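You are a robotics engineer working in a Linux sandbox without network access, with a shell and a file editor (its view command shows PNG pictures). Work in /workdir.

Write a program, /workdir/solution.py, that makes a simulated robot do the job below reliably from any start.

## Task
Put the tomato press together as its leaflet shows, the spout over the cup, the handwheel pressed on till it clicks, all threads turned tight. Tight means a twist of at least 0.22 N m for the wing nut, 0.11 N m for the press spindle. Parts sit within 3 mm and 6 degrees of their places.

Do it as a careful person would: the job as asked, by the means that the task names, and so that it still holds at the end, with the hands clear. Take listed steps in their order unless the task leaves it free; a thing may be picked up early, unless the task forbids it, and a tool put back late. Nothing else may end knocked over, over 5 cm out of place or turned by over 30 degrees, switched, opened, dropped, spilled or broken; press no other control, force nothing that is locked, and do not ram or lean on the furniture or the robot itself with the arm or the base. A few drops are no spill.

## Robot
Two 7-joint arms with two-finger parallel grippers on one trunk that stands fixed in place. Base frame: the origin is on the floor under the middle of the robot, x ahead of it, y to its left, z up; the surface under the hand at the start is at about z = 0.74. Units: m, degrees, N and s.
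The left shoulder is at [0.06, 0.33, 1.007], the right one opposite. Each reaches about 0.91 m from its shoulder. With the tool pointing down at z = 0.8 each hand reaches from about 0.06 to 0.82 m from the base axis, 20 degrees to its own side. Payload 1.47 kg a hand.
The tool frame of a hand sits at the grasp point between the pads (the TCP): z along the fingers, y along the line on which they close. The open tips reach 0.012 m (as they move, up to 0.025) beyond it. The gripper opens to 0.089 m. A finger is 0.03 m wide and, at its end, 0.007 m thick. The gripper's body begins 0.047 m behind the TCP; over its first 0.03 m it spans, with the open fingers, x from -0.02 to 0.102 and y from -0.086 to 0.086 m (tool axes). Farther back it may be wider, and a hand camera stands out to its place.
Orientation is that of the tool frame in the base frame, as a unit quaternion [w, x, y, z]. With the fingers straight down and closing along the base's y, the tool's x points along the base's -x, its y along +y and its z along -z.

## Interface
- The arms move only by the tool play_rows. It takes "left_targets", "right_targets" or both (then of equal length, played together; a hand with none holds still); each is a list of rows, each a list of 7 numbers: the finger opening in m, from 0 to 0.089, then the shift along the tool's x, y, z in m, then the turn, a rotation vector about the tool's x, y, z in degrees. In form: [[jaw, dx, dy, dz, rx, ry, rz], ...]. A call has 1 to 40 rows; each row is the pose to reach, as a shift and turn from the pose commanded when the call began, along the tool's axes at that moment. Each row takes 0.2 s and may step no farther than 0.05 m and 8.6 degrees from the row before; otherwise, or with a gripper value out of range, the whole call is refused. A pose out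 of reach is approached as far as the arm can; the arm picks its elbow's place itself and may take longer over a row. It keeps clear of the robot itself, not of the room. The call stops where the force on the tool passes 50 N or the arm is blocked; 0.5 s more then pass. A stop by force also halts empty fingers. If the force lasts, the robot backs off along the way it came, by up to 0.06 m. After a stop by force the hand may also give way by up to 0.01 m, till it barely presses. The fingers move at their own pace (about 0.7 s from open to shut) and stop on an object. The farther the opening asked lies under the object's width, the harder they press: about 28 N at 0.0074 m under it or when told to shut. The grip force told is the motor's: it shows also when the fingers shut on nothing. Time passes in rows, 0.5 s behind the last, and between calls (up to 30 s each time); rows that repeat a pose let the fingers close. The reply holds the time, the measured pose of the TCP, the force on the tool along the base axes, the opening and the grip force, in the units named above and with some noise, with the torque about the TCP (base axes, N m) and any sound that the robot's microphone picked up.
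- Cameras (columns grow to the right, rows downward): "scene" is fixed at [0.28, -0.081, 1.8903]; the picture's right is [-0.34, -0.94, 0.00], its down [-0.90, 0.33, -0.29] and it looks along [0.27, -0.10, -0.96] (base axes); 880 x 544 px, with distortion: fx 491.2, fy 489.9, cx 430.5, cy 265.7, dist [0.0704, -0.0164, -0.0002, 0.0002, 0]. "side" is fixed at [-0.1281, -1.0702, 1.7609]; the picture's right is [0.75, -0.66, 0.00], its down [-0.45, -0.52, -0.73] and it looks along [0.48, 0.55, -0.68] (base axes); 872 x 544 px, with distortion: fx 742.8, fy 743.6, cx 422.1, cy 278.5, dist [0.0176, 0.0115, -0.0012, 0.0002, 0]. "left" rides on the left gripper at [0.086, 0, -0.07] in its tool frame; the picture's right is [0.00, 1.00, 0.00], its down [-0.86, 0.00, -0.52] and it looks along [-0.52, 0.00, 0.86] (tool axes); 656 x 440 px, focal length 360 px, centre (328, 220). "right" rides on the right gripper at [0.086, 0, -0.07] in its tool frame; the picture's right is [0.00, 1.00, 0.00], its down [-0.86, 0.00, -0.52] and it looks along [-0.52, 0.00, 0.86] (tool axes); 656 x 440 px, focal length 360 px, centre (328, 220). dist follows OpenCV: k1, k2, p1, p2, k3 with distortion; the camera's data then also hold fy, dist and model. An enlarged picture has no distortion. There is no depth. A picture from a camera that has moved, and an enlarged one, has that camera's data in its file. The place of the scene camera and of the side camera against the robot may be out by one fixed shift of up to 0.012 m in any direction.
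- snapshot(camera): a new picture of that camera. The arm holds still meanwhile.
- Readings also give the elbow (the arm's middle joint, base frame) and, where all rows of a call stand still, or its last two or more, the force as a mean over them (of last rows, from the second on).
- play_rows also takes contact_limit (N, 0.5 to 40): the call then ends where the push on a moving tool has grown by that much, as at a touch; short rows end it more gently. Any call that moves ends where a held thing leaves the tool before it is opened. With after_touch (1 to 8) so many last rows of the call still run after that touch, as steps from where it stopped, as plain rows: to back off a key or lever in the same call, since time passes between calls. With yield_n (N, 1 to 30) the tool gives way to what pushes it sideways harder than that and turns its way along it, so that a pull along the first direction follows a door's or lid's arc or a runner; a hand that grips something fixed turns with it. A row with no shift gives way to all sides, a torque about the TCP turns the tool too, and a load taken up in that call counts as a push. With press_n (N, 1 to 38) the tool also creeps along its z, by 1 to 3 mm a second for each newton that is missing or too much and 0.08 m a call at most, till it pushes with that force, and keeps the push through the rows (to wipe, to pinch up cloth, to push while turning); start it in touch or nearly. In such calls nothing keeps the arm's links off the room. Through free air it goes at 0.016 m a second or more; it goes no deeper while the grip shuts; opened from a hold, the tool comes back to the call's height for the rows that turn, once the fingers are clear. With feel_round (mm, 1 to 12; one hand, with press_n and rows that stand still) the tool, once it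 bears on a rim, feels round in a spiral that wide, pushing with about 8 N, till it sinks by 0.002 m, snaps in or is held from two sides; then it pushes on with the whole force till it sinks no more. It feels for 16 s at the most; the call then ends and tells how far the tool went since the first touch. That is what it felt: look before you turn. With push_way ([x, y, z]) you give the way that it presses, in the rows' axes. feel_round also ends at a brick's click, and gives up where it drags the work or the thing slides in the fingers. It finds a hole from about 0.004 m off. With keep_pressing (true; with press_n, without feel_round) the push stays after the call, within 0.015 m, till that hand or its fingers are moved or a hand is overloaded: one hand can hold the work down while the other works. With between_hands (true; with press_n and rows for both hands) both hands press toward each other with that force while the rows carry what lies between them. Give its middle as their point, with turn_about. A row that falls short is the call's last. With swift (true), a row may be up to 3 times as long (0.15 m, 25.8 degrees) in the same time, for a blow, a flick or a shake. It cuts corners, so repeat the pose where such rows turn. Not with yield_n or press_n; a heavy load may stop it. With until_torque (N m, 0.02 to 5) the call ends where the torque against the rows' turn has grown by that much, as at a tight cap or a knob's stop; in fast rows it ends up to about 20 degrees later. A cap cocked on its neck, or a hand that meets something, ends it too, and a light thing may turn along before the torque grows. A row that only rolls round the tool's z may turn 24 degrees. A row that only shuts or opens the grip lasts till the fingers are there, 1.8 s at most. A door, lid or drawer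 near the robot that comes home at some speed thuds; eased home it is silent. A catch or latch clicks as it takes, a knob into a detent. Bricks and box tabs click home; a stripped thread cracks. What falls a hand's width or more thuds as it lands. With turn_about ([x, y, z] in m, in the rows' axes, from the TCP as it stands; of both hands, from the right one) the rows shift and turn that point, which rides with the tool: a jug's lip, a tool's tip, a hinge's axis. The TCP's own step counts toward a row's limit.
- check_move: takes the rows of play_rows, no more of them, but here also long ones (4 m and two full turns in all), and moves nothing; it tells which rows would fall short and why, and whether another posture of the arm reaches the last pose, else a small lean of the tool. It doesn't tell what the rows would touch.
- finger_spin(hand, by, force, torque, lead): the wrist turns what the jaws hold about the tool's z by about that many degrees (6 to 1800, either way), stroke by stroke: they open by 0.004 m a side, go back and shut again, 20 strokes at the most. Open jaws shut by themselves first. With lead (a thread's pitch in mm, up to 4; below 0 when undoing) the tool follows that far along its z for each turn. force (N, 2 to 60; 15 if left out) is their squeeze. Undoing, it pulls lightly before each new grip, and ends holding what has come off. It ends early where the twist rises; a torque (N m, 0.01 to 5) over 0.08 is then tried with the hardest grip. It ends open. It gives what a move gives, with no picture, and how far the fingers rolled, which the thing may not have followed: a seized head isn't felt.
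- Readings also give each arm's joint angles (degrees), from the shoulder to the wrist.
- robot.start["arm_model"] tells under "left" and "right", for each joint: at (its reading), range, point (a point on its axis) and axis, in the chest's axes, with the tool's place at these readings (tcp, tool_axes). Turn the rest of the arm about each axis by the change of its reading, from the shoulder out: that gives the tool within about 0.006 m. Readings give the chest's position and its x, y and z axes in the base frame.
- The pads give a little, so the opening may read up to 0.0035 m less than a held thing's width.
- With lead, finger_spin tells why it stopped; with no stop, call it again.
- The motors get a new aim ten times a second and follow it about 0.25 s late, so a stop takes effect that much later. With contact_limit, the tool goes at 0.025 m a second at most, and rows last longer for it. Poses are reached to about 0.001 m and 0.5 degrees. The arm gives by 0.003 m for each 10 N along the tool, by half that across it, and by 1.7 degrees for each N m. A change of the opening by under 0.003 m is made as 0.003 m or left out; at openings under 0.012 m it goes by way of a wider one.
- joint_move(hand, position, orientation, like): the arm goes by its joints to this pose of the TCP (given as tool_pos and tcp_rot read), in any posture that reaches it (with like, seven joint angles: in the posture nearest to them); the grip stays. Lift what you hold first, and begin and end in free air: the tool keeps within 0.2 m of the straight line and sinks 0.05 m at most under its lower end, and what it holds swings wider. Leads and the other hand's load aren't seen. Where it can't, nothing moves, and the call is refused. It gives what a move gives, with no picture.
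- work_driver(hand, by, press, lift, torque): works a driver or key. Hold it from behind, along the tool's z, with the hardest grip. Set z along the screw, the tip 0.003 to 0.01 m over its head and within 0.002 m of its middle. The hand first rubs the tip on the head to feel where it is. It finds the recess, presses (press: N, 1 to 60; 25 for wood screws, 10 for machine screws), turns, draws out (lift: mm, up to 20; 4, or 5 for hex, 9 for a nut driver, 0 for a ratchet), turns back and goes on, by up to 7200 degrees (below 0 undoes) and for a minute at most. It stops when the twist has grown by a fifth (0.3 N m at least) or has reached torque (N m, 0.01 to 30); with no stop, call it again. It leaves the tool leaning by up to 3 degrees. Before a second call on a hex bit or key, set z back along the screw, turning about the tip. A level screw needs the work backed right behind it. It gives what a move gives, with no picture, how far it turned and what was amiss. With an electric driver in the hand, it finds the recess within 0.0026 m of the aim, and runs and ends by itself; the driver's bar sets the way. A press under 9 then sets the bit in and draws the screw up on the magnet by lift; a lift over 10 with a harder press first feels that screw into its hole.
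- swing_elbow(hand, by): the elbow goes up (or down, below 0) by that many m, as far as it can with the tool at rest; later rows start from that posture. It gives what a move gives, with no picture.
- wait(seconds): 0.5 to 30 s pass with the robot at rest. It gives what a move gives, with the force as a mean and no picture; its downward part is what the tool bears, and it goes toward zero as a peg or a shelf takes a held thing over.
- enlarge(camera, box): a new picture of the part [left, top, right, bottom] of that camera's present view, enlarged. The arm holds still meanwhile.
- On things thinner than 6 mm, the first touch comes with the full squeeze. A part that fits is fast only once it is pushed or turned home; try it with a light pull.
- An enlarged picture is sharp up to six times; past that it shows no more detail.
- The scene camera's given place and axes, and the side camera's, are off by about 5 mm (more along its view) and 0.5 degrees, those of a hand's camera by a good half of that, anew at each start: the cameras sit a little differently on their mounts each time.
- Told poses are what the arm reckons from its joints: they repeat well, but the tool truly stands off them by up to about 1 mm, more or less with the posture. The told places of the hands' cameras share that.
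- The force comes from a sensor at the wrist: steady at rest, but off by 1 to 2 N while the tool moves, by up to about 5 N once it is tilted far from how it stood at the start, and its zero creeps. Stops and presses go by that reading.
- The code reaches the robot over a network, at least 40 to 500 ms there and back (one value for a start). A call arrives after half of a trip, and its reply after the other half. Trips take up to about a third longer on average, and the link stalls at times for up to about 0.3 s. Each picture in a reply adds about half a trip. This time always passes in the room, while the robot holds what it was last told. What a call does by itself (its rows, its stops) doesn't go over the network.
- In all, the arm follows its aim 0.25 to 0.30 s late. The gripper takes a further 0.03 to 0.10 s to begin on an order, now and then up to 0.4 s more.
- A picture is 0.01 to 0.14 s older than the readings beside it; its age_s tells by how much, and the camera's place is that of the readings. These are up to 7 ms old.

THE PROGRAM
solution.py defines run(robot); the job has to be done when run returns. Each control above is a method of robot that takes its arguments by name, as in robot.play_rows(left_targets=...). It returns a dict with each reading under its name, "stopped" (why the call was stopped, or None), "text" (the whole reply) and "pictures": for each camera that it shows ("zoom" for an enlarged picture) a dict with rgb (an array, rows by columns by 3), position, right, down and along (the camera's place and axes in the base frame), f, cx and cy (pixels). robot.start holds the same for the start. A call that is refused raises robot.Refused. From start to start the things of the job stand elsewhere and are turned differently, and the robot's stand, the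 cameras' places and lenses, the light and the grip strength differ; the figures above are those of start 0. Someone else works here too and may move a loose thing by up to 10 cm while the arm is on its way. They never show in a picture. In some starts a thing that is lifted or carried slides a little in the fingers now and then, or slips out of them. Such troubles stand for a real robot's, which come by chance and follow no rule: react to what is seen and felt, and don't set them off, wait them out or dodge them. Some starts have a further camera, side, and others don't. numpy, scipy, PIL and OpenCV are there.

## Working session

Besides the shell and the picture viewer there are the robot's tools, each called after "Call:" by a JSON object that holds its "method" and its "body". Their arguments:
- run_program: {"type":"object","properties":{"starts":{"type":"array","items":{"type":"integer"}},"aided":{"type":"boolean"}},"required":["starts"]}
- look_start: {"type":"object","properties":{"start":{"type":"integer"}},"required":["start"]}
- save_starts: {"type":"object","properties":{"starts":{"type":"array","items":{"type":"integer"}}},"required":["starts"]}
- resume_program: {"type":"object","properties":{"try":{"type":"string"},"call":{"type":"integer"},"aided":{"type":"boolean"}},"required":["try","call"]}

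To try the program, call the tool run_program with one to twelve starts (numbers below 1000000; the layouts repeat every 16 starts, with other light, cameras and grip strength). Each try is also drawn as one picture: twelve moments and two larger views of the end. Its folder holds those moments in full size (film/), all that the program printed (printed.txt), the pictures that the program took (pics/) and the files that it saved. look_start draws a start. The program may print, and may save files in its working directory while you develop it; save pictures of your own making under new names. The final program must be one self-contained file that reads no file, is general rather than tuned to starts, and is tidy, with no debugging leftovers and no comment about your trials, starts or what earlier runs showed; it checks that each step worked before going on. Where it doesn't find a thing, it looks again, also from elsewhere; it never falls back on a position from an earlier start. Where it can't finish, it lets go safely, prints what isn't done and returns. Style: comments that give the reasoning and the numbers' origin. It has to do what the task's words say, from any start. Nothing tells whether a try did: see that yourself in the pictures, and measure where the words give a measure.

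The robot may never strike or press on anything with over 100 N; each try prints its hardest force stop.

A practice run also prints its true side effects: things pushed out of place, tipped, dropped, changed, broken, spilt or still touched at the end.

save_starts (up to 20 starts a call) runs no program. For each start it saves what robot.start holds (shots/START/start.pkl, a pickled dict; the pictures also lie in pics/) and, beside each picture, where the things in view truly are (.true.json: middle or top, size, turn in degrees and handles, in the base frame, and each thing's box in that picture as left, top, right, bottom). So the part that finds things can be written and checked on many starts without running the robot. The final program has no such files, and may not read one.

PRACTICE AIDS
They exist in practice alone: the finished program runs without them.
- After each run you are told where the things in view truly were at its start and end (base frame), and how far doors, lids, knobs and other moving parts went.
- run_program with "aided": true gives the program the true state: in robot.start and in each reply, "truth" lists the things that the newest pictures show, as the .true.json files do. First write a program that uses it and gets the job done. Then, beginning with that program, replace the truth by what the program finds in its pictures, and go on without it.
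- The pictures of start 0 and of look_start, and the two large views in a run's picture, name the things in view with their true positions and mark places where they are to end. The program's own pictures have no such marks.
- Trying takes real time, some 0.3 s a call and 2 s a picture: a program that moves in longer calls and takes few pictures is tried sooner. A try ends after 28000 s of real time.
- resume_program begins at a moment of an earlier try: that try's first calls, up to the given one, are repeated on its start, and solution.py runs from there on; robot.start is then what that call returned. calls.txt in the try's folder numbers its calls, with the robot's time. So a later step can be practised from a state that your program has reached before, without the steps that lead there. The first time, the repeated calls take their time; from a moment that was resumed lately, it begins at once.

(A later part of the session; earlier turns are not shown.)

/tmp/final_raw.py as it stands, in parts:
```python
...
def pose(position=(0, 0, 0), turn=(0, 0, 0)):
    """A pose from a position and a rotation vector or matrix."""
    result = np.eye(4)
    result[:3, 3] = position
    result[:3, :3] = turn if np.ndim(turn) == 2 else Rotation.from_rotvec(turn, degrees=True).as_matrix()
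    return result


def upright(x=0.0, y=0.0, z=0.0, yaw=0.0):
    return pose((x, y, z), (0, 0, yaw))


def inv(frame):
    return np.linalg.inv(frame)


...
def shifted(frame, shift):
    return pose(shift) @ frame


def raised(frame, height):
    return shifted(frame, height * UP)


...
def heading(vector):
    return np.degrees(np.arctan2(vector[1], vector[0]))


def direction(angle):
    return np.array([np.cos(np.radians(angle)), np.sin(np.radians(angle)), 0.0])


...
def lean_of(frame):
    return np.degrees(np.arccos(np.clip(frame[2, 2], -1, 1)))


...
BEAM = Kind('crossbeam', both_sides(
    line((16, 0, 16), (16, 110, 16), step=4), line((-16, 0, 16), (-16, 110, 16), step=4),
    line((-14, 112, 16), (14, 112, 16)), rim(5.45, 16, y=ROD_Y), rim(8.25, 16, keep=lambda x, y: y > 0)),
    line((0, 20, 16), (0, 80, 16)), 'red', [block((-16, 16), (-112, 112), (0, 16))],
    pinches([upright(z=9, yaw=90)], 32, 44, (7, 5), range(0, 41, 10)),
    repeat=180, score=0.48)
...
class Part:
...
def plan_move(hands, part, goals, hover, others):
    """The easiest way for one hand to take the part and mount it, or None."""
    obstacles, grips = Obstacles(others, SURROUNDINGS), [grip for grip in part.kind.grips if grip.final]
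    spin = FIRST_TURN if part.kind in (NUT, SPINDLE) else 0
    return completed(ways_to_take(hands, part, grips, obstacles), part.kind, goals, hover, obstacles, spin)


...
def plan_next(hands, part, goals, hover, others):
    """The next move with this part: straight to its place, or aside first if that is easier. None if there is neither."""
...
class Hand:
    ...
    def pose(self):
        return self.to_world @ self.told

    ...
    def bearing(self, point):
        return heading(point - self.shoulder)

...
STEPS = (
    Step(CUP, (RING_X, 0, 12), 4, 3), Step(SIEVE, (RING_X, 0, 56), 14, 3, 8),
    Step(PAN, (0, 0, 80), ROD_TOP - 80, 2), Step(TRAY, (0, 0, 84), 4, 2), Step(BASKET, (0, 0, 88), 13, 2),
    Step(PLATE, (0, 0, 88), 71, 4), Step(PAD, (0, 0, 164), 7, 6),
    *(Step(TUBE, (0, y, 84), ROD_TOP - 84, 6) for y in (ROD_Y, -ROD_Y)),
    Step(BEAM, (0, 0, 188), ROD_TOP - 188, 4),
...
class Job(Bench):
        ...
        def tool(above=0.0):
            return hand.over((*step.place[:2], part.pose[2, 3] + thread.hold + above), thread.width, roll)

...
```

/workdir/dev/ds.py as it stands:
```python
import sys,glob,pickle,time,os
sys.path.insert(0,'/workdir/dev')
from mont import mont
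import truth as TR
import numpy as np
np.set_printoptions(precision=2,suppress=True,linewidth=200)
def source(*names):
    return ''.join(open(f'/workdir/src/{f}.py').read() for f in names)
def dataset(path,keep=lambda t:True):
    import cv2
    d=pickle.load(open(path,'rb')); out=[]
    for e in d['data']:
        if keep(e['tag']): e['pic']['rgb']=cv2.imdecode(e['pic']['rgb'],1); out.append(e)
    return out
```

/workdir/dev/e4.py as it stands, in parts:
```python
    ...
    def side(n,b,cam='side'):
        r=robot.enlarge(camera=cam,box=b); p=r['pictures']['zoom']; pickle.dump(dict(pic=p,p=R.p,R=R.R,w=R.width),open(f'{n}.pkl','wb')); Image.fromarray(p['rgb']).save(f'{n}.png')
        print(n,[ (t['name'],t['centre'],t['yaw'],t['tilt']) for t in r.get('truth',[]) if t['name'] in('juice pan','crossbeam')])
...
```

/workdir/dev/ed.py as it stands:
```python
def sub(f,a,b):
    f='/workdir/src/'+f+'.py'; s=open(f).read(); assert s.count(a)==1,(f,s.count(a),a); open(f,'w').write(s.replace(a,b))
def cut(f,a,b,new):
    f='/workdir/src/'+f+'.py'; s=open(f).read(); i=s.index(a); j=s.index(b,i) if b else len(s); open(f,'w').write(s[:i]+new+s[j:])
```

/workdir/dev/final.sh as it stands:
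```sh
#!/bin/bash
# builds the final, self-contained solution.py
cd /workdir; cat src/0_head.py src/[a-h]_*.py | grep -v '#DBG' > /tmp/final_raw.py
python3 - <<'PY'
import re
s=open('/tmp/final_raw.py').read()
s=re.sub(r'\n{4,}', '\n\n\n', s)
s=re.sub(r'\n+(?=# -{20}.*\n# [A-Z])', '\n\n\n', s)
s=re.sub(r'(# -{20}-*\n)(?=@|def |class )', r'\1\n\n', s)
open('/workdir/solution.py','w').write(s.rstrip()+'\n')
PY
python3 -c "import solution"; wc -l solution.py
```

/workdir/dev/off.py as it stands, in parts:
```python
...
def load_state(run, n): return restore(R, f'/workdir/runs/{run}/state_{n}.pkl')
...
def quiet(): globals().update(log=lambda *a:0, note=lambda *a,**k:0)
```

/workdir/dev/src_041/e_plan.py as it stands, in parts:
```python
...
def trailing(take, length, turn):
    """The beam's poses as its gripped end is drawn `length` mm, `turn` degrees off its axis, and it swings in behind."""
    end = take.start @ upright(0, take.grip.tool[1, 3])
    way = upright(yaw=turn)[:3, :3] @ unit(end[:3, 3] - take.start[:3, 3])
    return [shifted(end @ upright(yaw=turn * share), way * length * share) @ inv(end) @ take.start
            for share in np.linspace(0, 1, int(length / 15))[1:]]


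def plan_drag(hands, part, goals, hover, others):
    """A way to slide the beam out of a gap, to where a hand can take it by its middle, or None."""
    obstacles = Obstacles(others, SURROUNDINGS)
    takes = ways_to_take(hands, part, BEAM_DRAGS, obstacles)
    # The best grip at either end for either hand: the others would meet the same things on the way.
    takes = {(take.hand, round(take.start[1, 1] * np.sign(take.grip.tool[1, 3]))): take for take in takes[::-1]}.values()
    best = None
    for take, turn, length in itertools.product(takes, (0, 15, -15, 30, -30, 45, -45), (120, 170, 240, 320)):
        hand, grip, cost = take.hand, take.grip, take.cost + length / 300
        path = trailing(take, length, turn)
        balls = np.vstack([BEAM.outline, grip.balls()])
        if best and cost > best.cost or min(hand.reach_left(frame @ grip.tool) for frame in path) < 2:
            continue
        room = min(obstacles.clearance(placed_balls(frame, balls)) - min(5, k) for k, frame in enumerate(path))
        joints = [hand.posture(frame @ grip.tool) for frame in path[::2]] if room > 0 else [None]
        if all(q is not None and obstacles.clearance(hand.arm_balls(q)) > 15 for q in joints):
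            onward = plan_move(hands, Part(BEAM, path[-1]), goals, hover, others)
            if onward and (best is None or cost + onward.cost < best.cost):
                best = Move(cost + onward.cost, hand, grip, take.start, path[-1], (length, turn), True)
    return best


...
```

```bash
cd /workdir/dev; cat > p.py <<'EOF'
from ed import *
sub('e_plan',"(0, 15, -15, 30, -30, 45, -45), (120, 170, 240, 320)):","(0, 15, -15, 30, -30, 45, -45), (45, 80, 120, 170, 240, 320)):")
sub('e_plan',"""            onward = plan_move(hands, Part(BEAM, path[-1]), goals, hover, others)
""","""            # A dragged part does not stop exactly where it should, so the next grip must also reach 4 mm farther.
            farther = shifted(path[-1], 4 * direction(hand.bearing(path[-1][:3, 3])))
            onward = plan_move(hands, Part(BEAM, farther), goals, hover, others)
""")
EOF
python3 p.py; cat > t143.py <<'EOF'
from off import *; quiet()
job, st = load_state('043_start143','t638')
part=[p for p in job.parts if p.kind is BEAM][0]
others=[p for p in job.parts if p is not part]
s=[s for s in STEPS if s.kind is BEAM][0]
g=[raised(upright(*s.place),s.drop)]; e=s.entry-s.drop+10
def d(m):
    t=m.start@m.grip.tool; return '%s%.1f/t%d y%d'%(m.hand.side[0],m.cost,180-lean_of(t),m.grip.tool[1,3])
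for _ in range(3):
    t=time.time(); m=plan_next(job.hands,part,g,e,others); print(m and (d(m), m.drag, m.goal[:3,3].round()), time.time()-t)
    if not m or not m.aside: break
    part.pose=m.goal
EOF
python3 t143.py & python3 t6.py cros 0 1 2 3 4 5 6 7 > /tmp/c_a.txt & python3 t6.py cros 8 9 10 11 12 13 14 15 > /tmp/c_b.txt; wait; cat /tmp/c_a.txt /tmp/c_b.txt; grep -o -E '^[0-9]+:|cros:[^ ]*( \(-?[0-9]+, -?[0-9]+\)\]>[^ ]*| -?[0-9]+\)\]>[^ ]*)*' /tmp/new_a.txt /tmp/new_b.txt -h | tr '\n' ' '; nproc
```

```text
None 5.703114748001099
0: cros:r1.3/t9[y97 (80, -15)]>r0.3/t0(9s)
1: cros:r4.4/t11[y-98 (80, -15)]>r1.9/t20(5s)
2: cros:r2.8/t30
3: cros:r4.5/t22[y-90 (170, -30)]>r0.5/t0(4s)
4: cros:r1.7/t5[y-95 (120, 15)]>r1.3/t0(8s)
5: cros:l4.3/t14[y-98 (170, 45)]>l1.0/t9(7s)
6: cros:l2.7/t4[y-95 (120, 30)]>l1.0/t9(8s)
7: cros:l5.5/t22[y-90 (240, 45)]>l1.0/t9(4s)
8: cros:r0.8/t0[y95 (80, 0)]>r0.3/t0(9s)
9: cros:r3.2/t9[y-87 (170, 0)]>r0.3/t0(4s)
10: cros:l5.2/t30[y-94 (170, 15)]>l1.7/t20(4s)
11: cros:r4.7/t30[y-94 (170, -15)]>r1.1/t10
12: cros:l5.2/t40[y-98 (240, 15)]>l0.3/t0
13: cros:l5.8/t22[y-90 (240, 45)]>l1.0/t9(4s)
14: cros:l1.4/t4[y-95 (170, 45)]>l0.2/t0(5s)
15: cros:r1.5/t4[y-95 (170, -30)]>r0.2/t0(5s)
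0: cros:r1.7/t9[y97 (120, 0)]>r0.6/t0(6s) 1: cros:l4.6/t20[y-90 (170, 0)]>l1.2/t9(4s) 2: cros:r2.8/t30 3: cros:r4.2/t22[y-90 (170, -30)]>r0.5/t0(5s) 4: cros:r1.7/t0[y75 (170, 30)]>r0.4/t0(8s) 5: cros:l4.3/t14[y-98 (170, 45)]>l1.0/t9(5s) 6: cros:l2.7/t4[y-95 (120, 30)]>l1.0/t9(6s) 7: cros:l5.5/t22[y-90 (240, 45)]>l1.0/t9 8: cros:r0.9/t0[y95 (120, -15)]>r0.3/t0(7s) 9: cros:r3.2/t9[y-87 (170, 0)]>r0.3/t0(4s) 10: cros:l5.2/t30[y-94 (170, 15)]>l1.7/t20(4s) 11: cros:r4.5/t30[y-94 (170, -15)]>r1.1/t10 12: cros:l5.1/t40[y-98 (240, 15)]>l0.3/t0 13: cros:l5.8/t22[y-90 (240, 45)]>l1.0/t9(4s) 14: cros:l1.4/t4[y-95 (170, 45)]>l0.2/t0(4s) 15: cros:r1.5/t4[y-95 (170, -30)]>r0.2/t0 2
```

```bash
cd /workdir/dev; cat > p.py <<'EOF'
from ed import *
sub('e_plan',"""    \"\"\"The beam's poses as its gripped end is drawn `length` mm, `turn` degrees off its axis, and it swings in behind.\"\"\"
""","""    \"\"\"The beam's poses as its gripped end is drawn `length` mm, `turn` degrees off its axis, and it swings in behind.
    Drawn straight across, it keeps its heading.\"\"\"
""")
sub('e_plan',"""    return [shifted(end @ upright(yaw=turn * share), way * length * share) @ inv(end) @ take.start
""","""    swing = turn if abs(turn) < 90 else 0
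    return [shifted(end @ upright(yaw=swing * share), way * length * share) @ inv(end) @ take.start
""")
sub('e_plan',"""    for take, turn, length in itertools.product(takes, (0, 15, -15, 30, -30, 45, -45), (45, 80, 120, 170, 240, 320)):
        hand, grip, cost = take.hand, take.grip, take.cost + length / 300
""","""    pulls = list(itertools.product((0, 15, -15, 30, -30, 45, -45), (120, 170, 240, 320)))
    nudges = list(itertools.product((0, 20, -20, 90, -90), (30, 60)))   # for a beam that is hemmed in
    for (turn, length), take in itertools.product(pulls + nudges, takes):
        hand, grip, cost = take.hand, take.grip, take.cost + length / 300 + 3 * ((turn, length) in nudges)
""")
EOF
python3 p.py; cat >> t143.py <<'EOF'
job, st = load_state('043_start143',9)
part=[p for p in job.parts if p.kind is BEAM][0]
others=[p for p in job.parts if p is not part]
print(part.pose[:3,3])
for _ in range(3):
    t=time.time(); m=plan_next(job.hands,part,g,e,others); print(m and (d(m), m.drag, m.goal[:3,3].round()), time.time()-t)
    if not m or not m.aside: break
    part.pose=m.goal
EOF
python3 t143.py; python3 t6.py cros 0 1 2 3 4 5 6 7 > /tmp/c_a.txt & python3 t6.py cros 8 9 10 11 12 13 14 15 > /tmp/c_b.txt; wait; cat /tmp/c_a.txt /tmp/c_b.txt
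```

```text
('r4.0/t4 y95', (30, 20), array([  87., -186.,   -0.])) 4.786762952804565
('r0.2/t0 y0', None, array([  0.,   0., 188.])) 0.1815958023071289
[117.51 -32.37   0.  ]
('r5.9/t4 y-95', (60, 0), array([108., -92.,   0.])) 4.186265468597412
('r1.7/t9 y-3', None, array([  0.,   0., 188.])) 0.23150920867919922
0: cros:r1.6/t9[y97 (120, 0)]>r0.6/t0(7s)
1: cros:l4.7/t20[y-90 (170, 0)]>l1.2/t9(5s)
2: cros:r2.8/t30
3: cros:r4.5/t22[y-90 (170, -30)]>r0.5/t0(6s)
4: cros:r1.7/t5[y-95 (120, 15)]>r1.3/t0(7s)
5: cros:l4.3/t14[y-98 (170, 45)]>l1.0/t9(6s)
6: cros:l2.7/t4[y-95 (120, 30)]>l1.0/t9(6s)
7: cros:l5.5/t22[y-90 (240, 45)]>l1.0/t9
8: cros:r0.9/t0[y95 (120, -15)]>r0.3/t0(11s)
9: cros:r3.2/t9[y-87 (170, 0)]>r0.3/t0(5s)
10: cros:l5.2/t30[y-94 (170, 15)]>l1.7/t20(5s)
11: cros:r4.7/t30[y-94 (170, -15)]>r1.1/t10
12: cros:l5.2/t40[y-98 (240, 15)]>l0.3/t0
13: cros:l5.8/t22[y-90 (240, 45)]>l1.0/t9(4s)
14: cros:l1.4/t4[y-95 (170, 45)]>l0.2/t0(4s)
15: cros:r1.5/t4[y-95 (170, -30)]>r0.2/t0(4s)
```

```bash
cd /workdir; dev/final.sh; grep -n -E 'DBG|log\(|meddle|traceback|open\(|pickle' solution.py; python3 -m pyflakes solution.py 2>&1 | head; python3 -c "import solution"; grep -n -i -E '#.*(\bstart [0-9]|\brun [0-9]|trial|earlier|practice|truth)' solution.py; head -30 solution.py; cp solution.py dev/final_044.py; rm -rf dev/src_044; cp -r src dev/src_044
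```

```text
1957 solution.py
245:        logs = np.log(cv2.GaussianBlur(self.rgb.astype(np.float32), (0, 0), 0.7) + 12)
python3.13: No module named pyflakes
"""Put the tomato press together as its leaflet shows, with two arms and their hand cameras.

The base of the press is found first. It serves as the frame for everything else, and as the target
on which each hand's camera is calibrated. An overview then finds the loose parts.
Each step measures its part from close by, plans a hand and a grip, checks the part in the fingers,
lowers it by feel and looks whether it sits. Threads are tightened by the measured torque and the
handwheel is pressed till it is heard to snap. After any trouble the hands are freed, the base
and the part are looked for again and the step is repeated.
"""
import contextlib
import functools
import itertools
from dataclasses import dataclass, field

import cv2
import numpy as np
from scipy.spatial.transform import Rotation


# ---------------------------------------------------------------------------------------------
# Poses. All lengths are in mm and all angles in degrees. The frame is the robot's base frame
# raised to the table's nominal height, so z is the height over the table. A pose is a 4x4 matrix.
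# ---------------------------------------------------------------------------------------------
TABLE_Z = 740.0
UP = np.array([0.0, 0.0, 1.0])


def from_metres(point):
    return np.asarray(point, float) * 1000 - TABLE_Z * UP
```

Call:
{"method": "run_program", "body": {"starts": [159,160,161,162,163,164,165,166,167,168]}}

```text
start 159: the program ran to its end; ended at 2226 s after 1148 calls; force stops 0; side effects: none; picture: runs/044_start159/film.png
truly, at the start (base frame, m): juice cup middle [0.479, 0.06, 0.77], turned -95.0 degrees; seed sieve middle [0.449, 0.173, 0.75], turned 52.0 degrees; juice pan middle [0.693, 0.173, 0.751], turned -96.0 degrees; drain tray middle [0.616, 0.37, 0.749], turned -2.0 degrees; press basket middle [0.414, -0.163, 0.776], turned -166.0 degrees; pressing plate middle [0.631, -0.308, 0.781], turned -2.0 degrees; thrust pad middle [0.742, -0.459, 0.749], turned 67.0 degrees; spacer tube middle [0.625, -0.425, 0.814], turned -95.0 degrees; washer middle [0.555, -0.42, 0.772], turned -95.0 degrees; spacer tube middle [0.682, -0.43, 0.814], turned -95.0 degrees; washer middle [0.55, -0.473, 0.772], turned -95.0 degrees; crossbeam middle [0.787, -0.117, 0.748], turned -99.0 degrees; wing nut middle [0.731, -0.352, 0.751], turned -11.0 degrees; wing nut middle [0.916, -0.26, 0.751], turned 7.0 degrees; press spindle middle [0.699, -0.576, 0.753], turned -39.0 degrees; handwheel middle [0.902, -0.367, 0.754], turned -16.0 degrees
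truly, at the end (base frame, m): juice cup middle [0.564, -0.086, 0.782], turned -113.0 degrees; seed sieve middle [0.564, -0.086, 0.806], turned 31.0 degrees; juice pan middle [0.658, -0.086, 0.831], turned -90.0 degrees; drain tray middle [0.67, -0.086, 0.833], turned -89.0 degrees; press basket middle [0.67, -0.086, 0.864], turned -169.0 degrees; pressing plate middle [0.67, -0.085, 0.869], turned 6.0 degrees; thrust pad middle [0.67, -0.085, 0.913], turned 92.0 degrees; spacer tube middle [0.669, 0.009, 0.876], turned -35.0 degrees; washer middle [0.67, 0.009, 0.945], turned -52.0 degrees; spacer tube middle [0.671, -0.179, 0.876], turned -58.0 degrees; washer middle [0.671, -0.178, 0.945], turned -85.0 degrees; crossbeam middle [0.67, -0.085, 0.936], turned -90.0 degrees; wing nut middle [0.67, -0.179, 0.957], turned 47.0 degrees; wing nut middle [0.67, 0.009, 0.957], turned 8.0 degrees; press spindle middle [0.67, -0.085, 0.957], turned -72.0 degrees; handwheel middle [0.67, -0.085, 0.992], turned 4.0 degrees
The press is put together.

start 160: the program ran to its end; ended at 2467 s after 1153 calls; force stops 0; side effects: none; picture: runs/044_start160/film.png
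truly, at the start (base frame, m): juice cup middle [0.377, -0.172, 0.77], turned -100.0 degrees; seed sieve middle [0.334, -0.008, 0.75], turned 148.0 degrees; juice pan middle [0.668, 0.022, 0.751], turned -88.0 degrees; drain tray middle [0.533, 0.236, 0.749], turned 77.0 degrees; press basket middle [0.52, -0.435, 0.776], turned -90.0 degrees; pressing plate middle [0.637, -0.429, 0.781], turned -88.0 degrees; thrust pad middle [0.423, -0.369, 0.749], turned -40.0 degrees; spacer tube middle [0.56, -0.547, 0.814], turned -90.0 degrees; washer middle [0.49, -0.547, 0.772], turned -90.0 degrees; spacer tube middle [0.617, -0.547, 0.814], turned -90.0 degrees; washer middle [0.49, -0.601, 0.772], turned -90.0 degrees; crossbeam middle [0.731, -0.235, 0.748], turned -86.0 degrees; wing nut middle [0.901, -0.425, 0.751], turned 175.0 degrees; wing nut middle [0.865, -0.475, 0.751], turned 166.0 degrees; press spindle middle [0.512, -0.721, 0.753], turned -140.0 degrees; handwheel middle [0.759, -0.463, 0.754], turned -101.0 degrees
truly, at the end (base frame, m): juice cup middle [0.514, -0.236, 0.782], turned -116.0 degrees; seed sieve middle [0.515, -0.236, 0.806], turned 111.0 degrees; juice pan middle [0.608, -0.234, 0.831], turned -90.0 degrees; drain tray middle [0.621, -0.235, 0.833], turned -56.0 degrees; press basket middle [0.62, -0.236, 0.864], turned -60.0 degrees; pressing plate middle [0.621, -0.236, 0.869], turned -69.0 degrees; thrust pad middle [0.62, -0.236, 0.913], turned -45.0 degrees; spacer tube middle [0.62, -0.329, 0.876], turned -71.0 degrees; washer middle [0.62, -0.141, 0.945], turned -67.0 degrees; spacer tube middle [0.62, -0.142, 0.876], turned -56.0 degrees; washer middle [0.619, -0.329, 0.945], turned -94.0 degrees; crossbeam middle [0.62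, -0.236, 0.936], turned -90.0 degrees; wing nut middle [0.62, -0.141, 0.957], turned -132.0 degrees; wing nut middle [0.62, -0.329, 0.957], turned -126.0 degrees; press spindle middle [0.62, -0.236, 0.957], turned -131.0 degrees; handwheel middle [0.62, -0.236, 0.992], turned -68.0 degrees
The press is put together.

start 161: the program ran to its end; ended at 2528 s after 1259 calls; force stops 0; side effects: none; picture: runs/044_start161/film.png
truly, at the start (base frame, m): juice cup middle [0.408, 0.094, 0.77], turned -50.0 degrees; seed sieve middle [0.513, 0.343, 0.75], turned -124.0 degrees; juice pan middle [0.669, 0.264, 0.751], turned -89.0 degrees; drain tray middle [0.709, 0.49, 0.749], turned 25.0 degrees; press basket middle [0.564, -0.186, 0.776], turned 10.0 degrees; pressing plate middle [0.697, -0.19, 0.781], turned -80.0 degrees; thrust pad middle [0.712, -0.423, 0.749], turned -118.0 degrees; spacer tube middle [0.662, -0.294, 0.814], turned -93.0 degrees; washer middle [0.592, -0.291, 0.772], turned -93.0 degrees; spacer tube middle [0.719, -0.298, 0.814], turned -93.0 degrees; washer middle [0.589, -0.345, 0.772], turned -93.0 degrees; crossbeam middle [0.759, 0.005, 0.748], turned 91.0 degrees; wing nut middle [0.444, -0.26, 0.751], turned 19.0 degrees; wing nut middle [0.912, -0.193, 0.751], turned -151.0 degrees; press spindle middle [0.583, -0.455, 0.753], turned -79.0 degrees; handwheel middle [0.814, -0.199, 0.754], turned -91.0 degrees
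truly, at the end (base frame, m): juice cup middle [0.564, 0.015, 0.782], turned -47.0 degrees; seed sieve middle [0.564, 0.015, 0.806], turned -138.0 degrees; juice pan middle [0.657, 0.014, 0.831], turned -90.0 degrees; drain tray middle [0.669, 0.014, 0.833], turned -10.0 degrees; press basket middle [0.67, 0.015, 0.864], turned 54.0 degrees; pressing plate middle [0.67, 0.015, 0.869], turned -59.0 degrees; thrust pad middle [0.67, 0.015, 0.913], turned -49.0 degrees; spacer tube middle [0.67, 0.109, 0.876], turned -112.0 degrees; washer middle [0.67, 0.109, 0.945], turned -43.0 degrees; spacer tube middle [0.669, -0.079, 0.876], turned -92.0 degrees; washer middle [0.67, -0.078, 0.945], turned -77.0 degrees; crossbeam middle [0.67, 0.015, 0.936], turned 90.0 degrees; wing nut middle [0.67, -0.079, 0.957], turned 51.0 degrees; wing nut middle [0.67, 0.109, 0.957], turned -160.0 degrees; press spindle middle [0.67, 0.015, 0.957], turned 175.0 degrees; handwheel middle [0.67, 0.015, 0.992], turned -73.0 degrees
Trouble: the crossbeam has slid too far in the fingers to be carried.
Trouble: the crossbeam has slid too far in the fingers to be carried.
The press is put together.

start 162: the program ran to its end; ended at 2428 s after 1125 calls; force stops 0; side effects: none; picture: runs/044_start162/film.png
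truly, at the start (base frame, m): juice cup middle [0.384, -0.234, 0.77], turned -32.0 degrees; seed sieve middle [0.456, 0.059, 0.75], turned -142.0 degrees; juice pan middle [0.609, 0.039, 0.751], turned -86.0 degrees; drain tray middle [0.477, 0.261, 0.749], turned 94.0 degrees; press basket middle [0.526, -0.433, 0.776], turned -90.0 degrees; pressing plate middle [0.643, -0.436, 0.781], turned -89.0 degrees; thrust pad middle [0.407, -0.506, 0.749], turned 10.0 degrees; spacer tube middle [0.608, -0.558, 0.814], turned -80.0 degrees; washer middle [0.539, -0.57, 0.772], turned -80.0 degrees; spacer tube middle [0.664, -0.549, 0.814], turned -80.0 degrees; washer middle [0.548, -0.624, 0.772], turned -80.0 degrees; crossbeam middle [0.744, -0.281, 0.748], turned -94.0 degrees; wing nut middle [0.769, -0.457, 0.751], turned 72.0 degrees; wing nut middle [0.415, -0.597, 0.751], turned 177.0 degrees; press spindle middle [0.362, -0.334, 0.753], turned 104.0 degrees; handwheel middle [0.905, -0.504, 0.754], turned 138.0 degrees
truly, at the end (base frame, m): juice cup middle [0.514, -0.235, 0.782], turned -30.0 degrees; seed sieve middle [0.515, -0.235, 0.806], turned -157.0 degrees; juice pan middle [0.608, -0.236, 0.831], turned -90.0 degrees; drain tray middle [0.62, -0.235, 0.833], turned 108.0 degrees; press basket middle [0.619, -0.234, 0.864], turned -49.0 degrees; pressing plate middle [0.62, -0.235, 0.869], turned -69.0 degrees; thrust pad middle [0.62, -0.235, 0.913], turned 21.0 degrees; spacer tube middle [0.62, -0.329, 0.876], turned -55.0 degrees; washer middle [0.62, -0.141, 0.945], turned -65.0 degrees; spacer tube middle [0.62, -0.141, 0.876], turned -48.0 degrees; washer middle [0.621, -0.328, 0.945], turned -94.0 degrees; crossbeam middle [0.62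, -0.235, 0.936], turned -90.0 degrees; wing nut middle [0.62, -0.141, 0.957], turned 50.0 degrees; wing nut middle [0.62, -0.329, 0.957], turned -157.0 degrees; press spindle middle [0.62, -0.235, 0.957], turned -138.0 degrees; handwheel middle [0.62, -0.235, 0.992], turned 132.0 degrees
The press is put together.

start 163: the program ran to its end; ended at 2075 s after 1135 calls; force stops 0; side effects: none; picture: runs/044_start163/film.png
truly, at the start (base frame, m): juice cup middle [0.449, -0.041, 0.77], turned -151.0 degrees; seed sieve middle [0.472, 0.054, 0.75], turned -93.0 degrees; juice pan middle [0.713, 0.177, 0.751], turned -89.0 degrees; drain tray middle [0.651, 0.387, 0.749], turned -57.0 degrees; press basket middle [0.423, -0.273, 0.776], turned -169.0 degrees; pressing plate middle [0.778, -0.297, 0.781], turned -88.0 degrees; thrust pad middle [0.608, -0.351, 0.749], turned 37.0 degrees; spacer tube middle [0.627, -0.406, 0.814], turned -92.0 degrees; washer middle [0.557, -0.404, 0.772], turned -92.0 degrees; spacer tube middle [0.684, -0.407, 0.814], turned -92.0 degrees; washer middle [0.556, -0.458, 0.772], turned -92.0 degrees; crossbeam middle [0.791, -0.068, 0.748], turned -85.0 degrees; wing nut middle [0.665, -0.293, 0.751], turned 105.0 degrees; wing nut middle [0.653, -0.567, 0.751], turned -116.0 degrees; press spindle middle [0.786, -0.482, 0.753], turned -160.0 degrees; handwheel middle [0.86, -0.436, 0.754], turned 21.0 degrees
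truly, at the end (base frame, m): juice cup middle [0.564, -0.085, 0.782], turned -161.0 degrees; seed sieve middle [0.564, -0.085, 0.806], turned -113.0 degrees; juice pan middle [0.657, -0.084, 0.831], turned -90.0 degrees; drain tray middle [0.669, -0.084, 0.833], turned -52.0 degrees; press basket middle [0.67, -0.085, 0.864], turned -151.0 degrees; pressing plate middle [0.669, -0.086, 0.869], turned -80.0 degrees; thrust pad middle [0.669, -0.086, 0.913], turned -18.0 degrees; spacer tube middle [0.67, 0.009, 0.876], turned -79.0 degrees; washer middle [0.67, 0.01, 0.945], turned -61.0 degrees; spacer tube middle [0.669, -0.179, 0.876], turned -78.0 degrees; washer middle [0.669, -0.179, 0.945], turned -77.0 degrees; crossbeam middle [0.669, -0.085, 0.936], turned -90.0 degrees; wing nut middle [0.67, 0.009, 0.957], turned -115.0 degrees; wing nut middle [0.669, -0.179, 0.957], turned -127.0 degrees; press spindle middle [0.669, -0.085, 0.957], turned -59.0 degrees; handwheel middle [0.669, -0.085, 0.992], turned 47.0 degrees
The press is put together.

start 164: the program ran to its end; ended at 2205 s after 1110 calls; force stops 0; side effects: none; picture: runs/044_start164/film.png
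truly, at the start (base frame, m): juice cup middle [0.423, -0.065, 0.77], turned 63.0 degrees; seed sieve middle [0.363, 0.069, 0.75], turned -51.0 degrees; juice pan middle [0.648, 0.053, 0.751], turned -81.0 degrees; drain tray middle [0.623, 0.253, 0.749], turned -174.0 degrees; press basket middle [0.369, -0.255, 0.776], turned -165.0 degrees; pressing plate middle [0.669, -0.42, 0.781], turned -93.0 degrees; thrust pad middle [0.547, -0.448, 0.749], turned 166.0 degrees; spacer tube middle [0.606, -0.531, 0.814], turned -91.0 degrees; washer middle [0.536, -0.53, 0.772], turned -91.0 degrees; spacer tube middle [0.663, -0.532, 0.814], turned -91.0 degrees; washer middle [0.535, -0.584, 0.772], turned -91.0 degrees; crossbeam middle [0.73, -0.24, 0.748], turned -102.0 degrees; wing nut middle [0.311, -0.558, 0.751], turned 59.0 degrees; wing nut middle [0.755, -0.503, 0.751], turned 21.0 degrees; press spindle middle [0.359, -0.493, 0.753], turned 149.0 degrees; handwheel middle [0.899, -0.367, 0.754], turned 125.0 degrees
truly, at the end (base frame, m): juice cup middle [0.514, -0.236, 0.782], turned 44.0 degrees; seed sieve middle [0.514, -0.236, 0.806], turned -55.0 degrees; juice pan middle [0.608, -0.236, 0.831], turned -90.0 degrees; drain tray middle [0.621, -0.236, 0.833], turned 67.0 degrees; press basket middle [0.621, -0.235, 0.864], turned -164.0 degrees; pressing plate middle [0.62, -0.235, 0.869], turned -68.0 degrees; thrust pad middle [0.62, -0.235, 0.913], turned -134.0 degrees; spacer tube middle [0.621, -0.14, 0.876], turned -59.0 degrees; washer middle [0.621, -0.141, 0.945], turned -69.0 degrees; spacer tube middle [0.62, -0.329, 0.876], turned -72.0 degrees; washer middle [0.619, -0.329, 0.945], turned -87.0 degrees; crossbeam middle [0.62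, -0.236, 0.936], turned 90.0 degrees; wing nut middle [0.62, -0.329, 0.957], turned -142.0 degrees; wing nut middle [0.62, -0.141, 0.957], turned 48.0 degrees; press spindle middle [0.62, -0.236, 0.957], turned -162.0 degrees; handwheel middle [0.62, -0.236, 0.992], turned 84.0 degrees
The press is put together.

start 165: the program ran to its end; ended at 2433 s after 1160 calls; force stops 0; side effects: none; picture: runs/044_start165/film.png
truly, at the start (base frame, m): juice cup middle [0.436, 0.227, 0.77], turned 62.0 degrees; seed sieve middle [0.454, 0.085, 0.75], turned -71.0 degrees; juice pan middle [0.685, 0.277, 0.751], turned -84.0 degrees; drain tray middle [0.629, 0.494, 0.749], turned -102.0 degrees; press basket middle [0.42, -0.196, 0.776], turned -156.0 degrees; pressing plate middle [0.676, -0.18, 0.781], turned -104.0 degrees; thrust pad middle [0.695, -0.453, 0.749], turned 27.0 degrees; spacer tube middle [0.654, -0.299, 0.814], turned -90.0 degrees; washer middle [0.584, -0.299, 0.772], turned -90.0 degrees; spacer tube middle [0.711, -0.3, 0.814], turned -90.0 degrees; washer middle [0.583, -0.353, 0.772], turned -90.0 degrees; crossbeam middle [0.793, 0.017, 0.748], turned -90.0 degrees; wing nut middle [0.761, -0.427, 0.751], turned -53.0 degrees; wing nut middle [0.815, -0.331, 0.751], turned 143.0 degrees; press spindle middle [0.498, -0.347, 0.753], turned 24.0 degrees; handwheel middle [0.88, -0.133, 0.754], turned -86.0 degrees
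truly, at the end (base frame, m): juice cup middle [0.565, 0.016, 0.782], turned 46.0 degrees; seed sieve middle [0.565, 0.017, 0.806], turned -110.0 degrees; juice pan middle [0.658, 0.016, 0.831], turned -90.0 degrees; drain tray middle [0.67, 0.016, 0.833], turned -157.0 degrees; press basket middle [0.67, 0.015, 0.864], turned -136.0 degrees; pressing plate middle [0.67, 0.016, 0.869], turned -93.0 degrees; thrust pad middle [0.67, 0.015, 0.913], turned 29.0 degrees; spacer tube middle [0.671, 0.11, 0.876], turned -20.0 degrees; washer middle [0.67, 0.11, 0.945], turned -41.0 degrees; spacer tube middle [0.67, -0.078, 0.876], turned -82.0 degrees; washer middle [0.67, -0.078, 0.945], turned -74.0 degrees; crossbeam middle [0.67, 0.014, 0.936], turned -90.0 degrees; wing nut middle [0.67, -0.079, 0.957], turned 40.0 degrees; wing nut middle [0.67, 0.109, 0.957], turned -132.0 degrees; press spindle middle [0.67, 0.014, 0.957], turned -90.0 degrees; handwheel middle [0.67, 0.014, 0.992], turned -85.0 degrees
The press is put together.

start 166: the program ran to its end; ended at 2537 s after 1166 calls; force stops 0; side effects: none; picture: runs/044_start166/film.png
truly, at the start (base frame, m): juice cup middle [0.402, 0.071, 0.77], turned 27.0 degrees; seed sieve middle [0.431, 0.228, 0.75], turned -98.0 degrees; juice pan middle [0.68, 0.28, 0.751], turned 1.0 degrees; drain tray middle [0.412, 0.476, 0.749], turned 142.0 degrees; press basket middle [0.397, -0.108, 0.776], turned 61.0 degrees; pressing plate middle [0.585, -0.181, 0.781], turned -83.0 degrees; thrust pad middle [0.676, -0.445, 0.749], turned 161.0 degrees; spacer tube middle [0.64, -0.306, 0.814], turned -84.0 degrees; washer middle [0.571, -0.313, 0.772], turned -84.0 degrees; spacer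 tube middle [0.697, -0.3, 0.814], turned -84.0 degrees; washer middle [0.576, -0.367, 0.772], turned -84.0 degrees; crossbeam middle [0.784, 0.057, 0.748], turned -88.0 degrees; wing nut middle [0.354, -0.226, 0.751], turned -48.0 degrees; wing nut middle [0.484, -0.227, 0.751], turned 91.0 degrees; press spindle middle [0.738, -0.174, 0.753], turned 77.0 degrees; handwheel middle [0.902, -0.221, 0.754], turned 19.0 degrees
truly, at the end (base frame, m): juice cup middle [0.563, 0.014, 0.782], turned 11.0 degrees; seed sieve middle [0.564, 0.014, 0.806], turned -113.0 degrees; juice pan middle [0.658, 0.015, 0.831], turned -90.0 degrees; drain tray middle [0.67, 0.015, 0.833], turned 78.0 degrees; press basket middle [0.669, 0.015, 0.864], turned 66.0 degrees; pressing plate middle [0.67, 0.015, 0.869], turned -73.0 degrees; thrust pad middle [0.67, 0.015, 0.913], turned -132.0 degrees; spacer tube middle [0.67, -0.079, 0.876], turned -77.0 degrees; washer middle [0.67, 0.109, 0.945], turned -68.0 degrees; spacer tube middle [0.67, 0.109, 0.876], turned -93.0 degrees; washer middle [0.67, -0.079, 0.945], turned -72.0 degrees; crossbeam middle [0.67, 0.016, 0.936], turned -90.0 degrees; wing nut middle [0.67, -0.079, 0.957], turned 48.0 degrees; wing nut middle [0.67, 0.109, 0.957], turned -159.0 degrees; press spindle middle [0.67, 0.016, 0.957], turned 175.0 degrees; handwheel middle [0.67, 0.016, 0.992], turned 2.0 degrees
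The press is put together.

start 167: the program ran to its end; ended at 2455 s after 1162 calls; force stops 0; side effects: none; picture: runs/044_start167/film.png
truly, at the start (base frame, m): juice cup middle [0.51, 0.262, 0.77], turned -22.0 degrees; seed sieve middle [0.731, 0.445, 0.75], turned 144.0 degrees; juice pan middle [0.733, 0.267, 0.751], turned -86.0 degrees; drain tray middle [0.486, 0.47, 0.749], turned -180.0 degrees; press basket middle [0.568, -0.186, 0.776], turned -97.0 degrees; pressing plate middle [0.766, -0.182, 0.781], turned -98.0 degrees; thrust pad middle [0.724, -0.454, 0.749], turned -57.0 degrees; spacer tube middle [0.648, -0.306, 0.814], turned -83.0 degrees; washer middle [0.578, -0.314, 0.772], turned -83.0 degrees; spacer tube middle [0.704, -0.299, 0.814], turned -83.0 degrees; washer middle [0.584, -0.367, 0.772], turned -83.0 degrees; crossbeam middle [0.809, 0.02, 0.748], turned -90.0 degrees; wing nut middle [0.663, -0.181, 0.751], turned -52.0 degrees; wing nut middle [0.62, -0.458, 0.751], turned -92.0 degrees; press spindle middle [0.433, -0.308, 0.753], turned 179.0 degrees; handwheel middle [0.871, -0.336, 0.754], turned 166.0 degrees
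truly, at the end (base frame, m): juice cup middle [0.565, 0.015, 0.782], turned -45.0 degrees; seed sieve middle [0.566, 0.015, 0.806], turned 114.0 degrees; juice pan middle [0.657, 0.014, 0.831], turned -90.0 degrees; drain tray middle [0.67, 0.015, 0.833], turned 147.0 degrees; press basket middle [0.671, 0.015, 0.864], turned -51.0 degrees; pressing plate middle [0.671, 0.016, 0.869], turned -80.0 degrees; thrust pad middle [0.672, 0.015, 0.913], turned 4.0 degrees; spacer tube middle [0.67, -0.079, 0.876], turned -63.0 degrees; washer middle [0.671, 0.11, 0.945], turned -70.0 degrees; spacer tube middle [0.671, 0.109, 0.876], turned -11.0 degrees; washer middle [0.669, -0.079, 0.945], turned -86.0 degrees; crossbeam middle [0.671, 0.015, 0.936], turned -90.0 degrees; wing nut middle [0.67, 0.109, 0.957], turned -138.0 degrees; wing nut middle [0.67, -0.079, 0.957], turned 38.0 degrees; press spindle middle [0.671, 0.015, 0.957], turned -86.0 degrees; handwheel middle [0.671, 0.015, 0.992], turned -163.0 degrees
Trouble: the part slipped out of the left hand.
The press is put together.

start 168: the program ran to its end; ended at 2309 s after 1144 calls; force stops 0; side effects: none; picture: runs/044_start168/film.png
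truly, at the start (base frame, m): juice cup middle [0.367, -0.228, 0.77], turned 40.0 degrees; seed sieve middle [0.445, -0.027, 0.75], turned -160.0 degrees; juice pan middle [0.653, 0.027, 0.751], turned -90.0 degrees; drain tray middle [0.494, 0.229, 0.749], turned 131.0 degrees; press basket middle [0.4, -0.414, 0.776], turned 94.0 degrees; pressing plate middle [0.706, -0.481, 0.781], turned -92.0 degrees; thrust pad middle [0.617, -0.705, 0.749], turned 57.0 degrees; spacer tube middle [0.55, -0.573, 0.814], turned -90.0 degrees; washer middle [0.48, -0.573, 0.772], turned -90.0 degrees; spacer tube middle [0.607, -0.573, 0.814], turned -90.0 degrees; washer middle [0.48, -0.627, 0.772], turned -90.0 degrees; crossbeam middle [0.74, -0.211, 0.748], turned -80.0 degrees; wing nut middle [0.684, -0.612, 0.751], turned -124.0 degrees; wing nut middle [0.379, -0.672, 0.751], turned -89.0 degrees; press spindle middle [0.784, -0.613, 0.753], turned -11.0 degrees; handwheel middle [0.9, -0.461, 0.754], turned -134.0 degrees
truly, at the end (base frame, m): juice cup middle [0.514, -0.235, 0.782], turned 34.0 degrees; seed sieve middle [0.513, -0.235, 0.806], turned 160.0 degrees; juice pan middle [0.607, -0.236, 0.831], turned -90.0 degrees; drain tray middle [0.619, -0.235, 0.833], turned 59.0 degrees; press basket middle [0.62, -0.235, 0.864], turned 127.0 degrees; pressing plate middle [0.62, -0.236, 0.869], turned -65.0 degrees; thrust pad middle [0.62, -0.235, 0.913], turned 169.0 degrees; spacer tube middle [0.62, -0.33, 0.876], turned -66.0 degrees; washer middle [0.619, -0.141, 0.945], turned -78.0 degrees; spacer tube middle [0.619, -0.142, 0.876], turned -57.0 degrees; washer middle [0.62, -0.33, 0.945], turned -88.0 degrees; crossbeam middle [0.62, -0.236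, 0.936], turned -90.0 degrees; wing nut middle [0.62, -0.141, 0.957], turned -128.0 degrees; wing nut middle [0.62, -0.329, 0.957], turned 33.0 degrees; press spindle middle [0.62, -0.236, 0.957], turned -56.0 degrees; handwheel middle [0.62, -0.236, 0.992], turned -156.0 degrees
The press is put together.
```

```bash
cd /workdir; cmp solution.py dev/final_044.py && echo same; ls runs/044_start159; tail -5 runs/044_start159/calls.txt; ls runs/044_start167
```

```text
same
calls.txt
film
film.png
pics
printed.txt
solution.py
1144 2216.0 s play_rows
1145 2217.4 s play_rows
1146 2218.6 s play_rows
1147 2223.8 s play_rows
1148 2225.6 s play_rows
calls.txt
film
film.png
pics
printed.txt
solution.py
```

View /workdir/runs/044_start167/film.png

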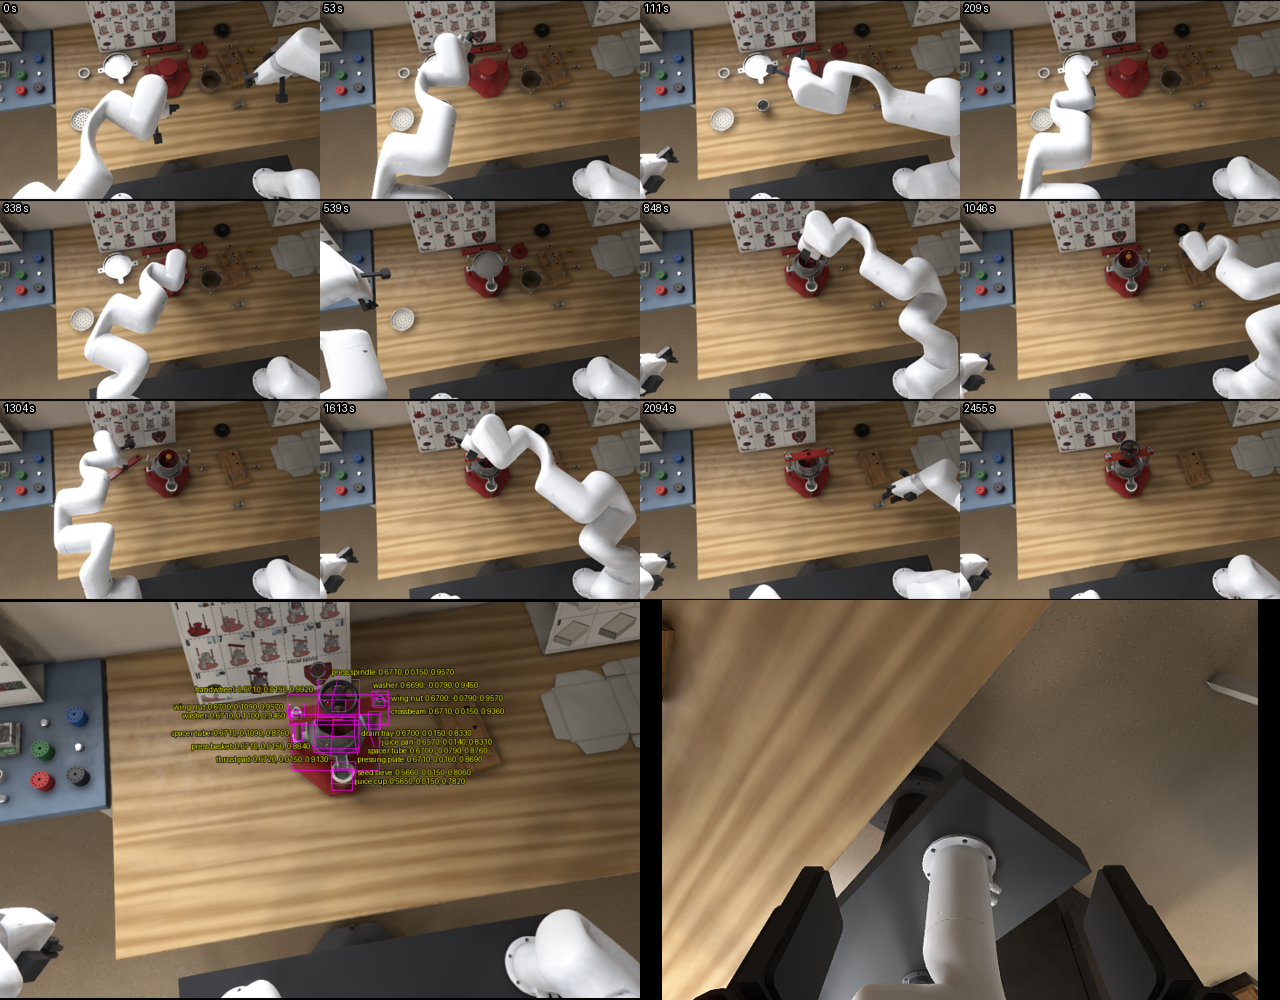

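```bash
cd /workdir; python3 - <<'EOF'
import cv2, glob, numpy as np
ims=[]
for s in range(159,169):
    f=sorted(glob.glob(f'runs/044_start{s}/film/*'))
    im=cv2.imread(f'runs/044_start{s}/film.png')[400:600,960:1280]
    last=[x for x in f if x.endswith(('png','jpg'))]
    if s==159: print(last)
    im=cv2.imread(last[-1]); im=cv2.resize(im,(640,396)); cv2.putText(im,str(s),(6,24),0,0.8,(0,255,255),2); ims.append(im)
ims+=[0*ims[0]]*2
cv2.imwrite('pics/ends.png',np.vstack([np.hstack(ims[i:i+3]) for i in range(0,12,3)]))
# end positions (mm) as told by the runs: cup sieve pan tray basket plate pad tube washer tube washer beam nut nut spindle wheel
E={159:((670,-85),[(564,-86),(564,-86),(658,-86),(670,-86),(670,-86),(670,-85),(670,-85),(669,9),(670,9),(671,-179),(671,-178),(670,-85),(670,-179),(670,9),(670,-85),(670,-85)]),
160:((620,-235),[(514,-236),(515,-236),(608,-234),(621,-235),(620,-236),(621,-236),(620,-236),(620,-329),(620,-141),(620,-142),(619,-329),(620,-236),(620,-141),(620,-329),(620,-236),(620,-236)]),
161:((670,15),[(564,15),(564,15),(657,14),(669,14),(670,15),(670,15),(670,15),(670,109),(670,109),(669,-79),(670,-78),(670,15),(670,-79),(670,109),(670,15),(670,15)]),
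162:((620,-235),[(514,-235),(515,-235),(608,-236),(620,-235),(619,-234),(620,-235),(620,-235),(620,-329),(620,-141),(620,-141),(621,-328),(620,-235),(620,-141),(620,-329),(620,-235),(620,-235)]),
163:((670,-85),[(564,-85),(564,-85),(657,-84),(669,-84),(670,-85),(669,-86),(669,-86),(670,9),(670,10),(669,-179),(669,-179),(669,-85),(670,9),(669,-179),(669,-85),(669,-85)]),
164:((620,-235),[(514,-236),(514,-236),(608,-236),(621,-236),(621,-235),(620,-235),(620,-235),(621,-140),(621,-141),(620,-329),(619,-329),(620,-236),(620,-329),(620,-141),(620,-236),(620,-236)]),
165:((670,15),[(565,16),(565,17),(658,16),(670,16),(670,15),(670,16),(670,15),(671,110),(670,110),(670,-78),(670,-78),(670,14),(670,-79),(670,109),(670,14),(670,14)]),
166:((670,15),[(563,14),(564,14),(658,15),(670,15),(669,15),(670,15),(670,15),(670,-79),(670,109),(670,109),(670,-79),(670,16),(670,-79),(670,109),(670,16),(670,16)]),
167:((670,15),[(565,15),(566,15),(657,14),(670,15),(671,15),(671,16),(672,15),(670,-79),(671,110),(671,109),(669,-79),(671,15),(670,109),(670,-79),(671,15),(671,15)]),
168:((620,-235),[(514,-235),(513,-235),(607,-236),(619,-235),(620,-235),(620,-236),(620,-235),(620,-330),(619,-141),(619,-142),(620,-330),(620,-236),(620,-141),(620,-329),(620,-236),(620,-236)])}
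names='cup sieve pan tray basket plate pad tube washer tube washer beam nut nut spindle wheel'.split()
for s,(b,P) in E.items():
    d=[]
    for n,p in zip(names,P):
        r=np.subtract(p,b).astype(float)
        if n in('cup','sieve'): r[0]+=106
        if n=='pan': r[0]+=12.5
        if n in('tube','washer','nut'): r[1]=abs(r[1])-94
        d.append((round(float(np.hypot(*r)),1),n))
    print(s,max(d))
EOF
cat runs/044_start167/printed.txt; head -3 runs/044_start167/calls.txt; grep -n -i -v -E 'play_rows$|enlarge$|snapshot$|joint_move$|swing_elbow$|check_move$' runs/044_start167/calls.txt | head
```

```text
['runs/044_start159/film/00_0s.png', 'runs/044_start159/film/01_54s.png', 'runs/044_start159/film/02_98s.png', 'runs/044_start159/film/03_226s.png', 'runs/044_start159/film/04_358s.png', 'runs/044_start159/film/05_555s.png', 'runs/044_start159/film/06_763s.png', 'runs/044_start159/film/07_1047s.png', 'runs/044_start159/film/08_1292s.png', 'runs/044_start159/film/09_1597s.png', 'runs/044_start159/film/10_1868s.png', 'runs/044_start159/film/11_2226s.png']
159 (1.4, 'washer')
160 (1.4, 'sieve')
161 (1.4, 'tray')
162 (1.4, 'washer')
163 (1.4, 'tray')
164 (1.4, 'tube')
165 (2.2, 'sieve')
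166 (1.4, 'cup')
167 (2.0, 'sieve')
168 (1.4, 'tube')
Trouble: the part slipped out of the left hand.
The press is put together.
1 0.9 s play_rows
2 1.9 s play_rows
3 5.6 s joint_move
```

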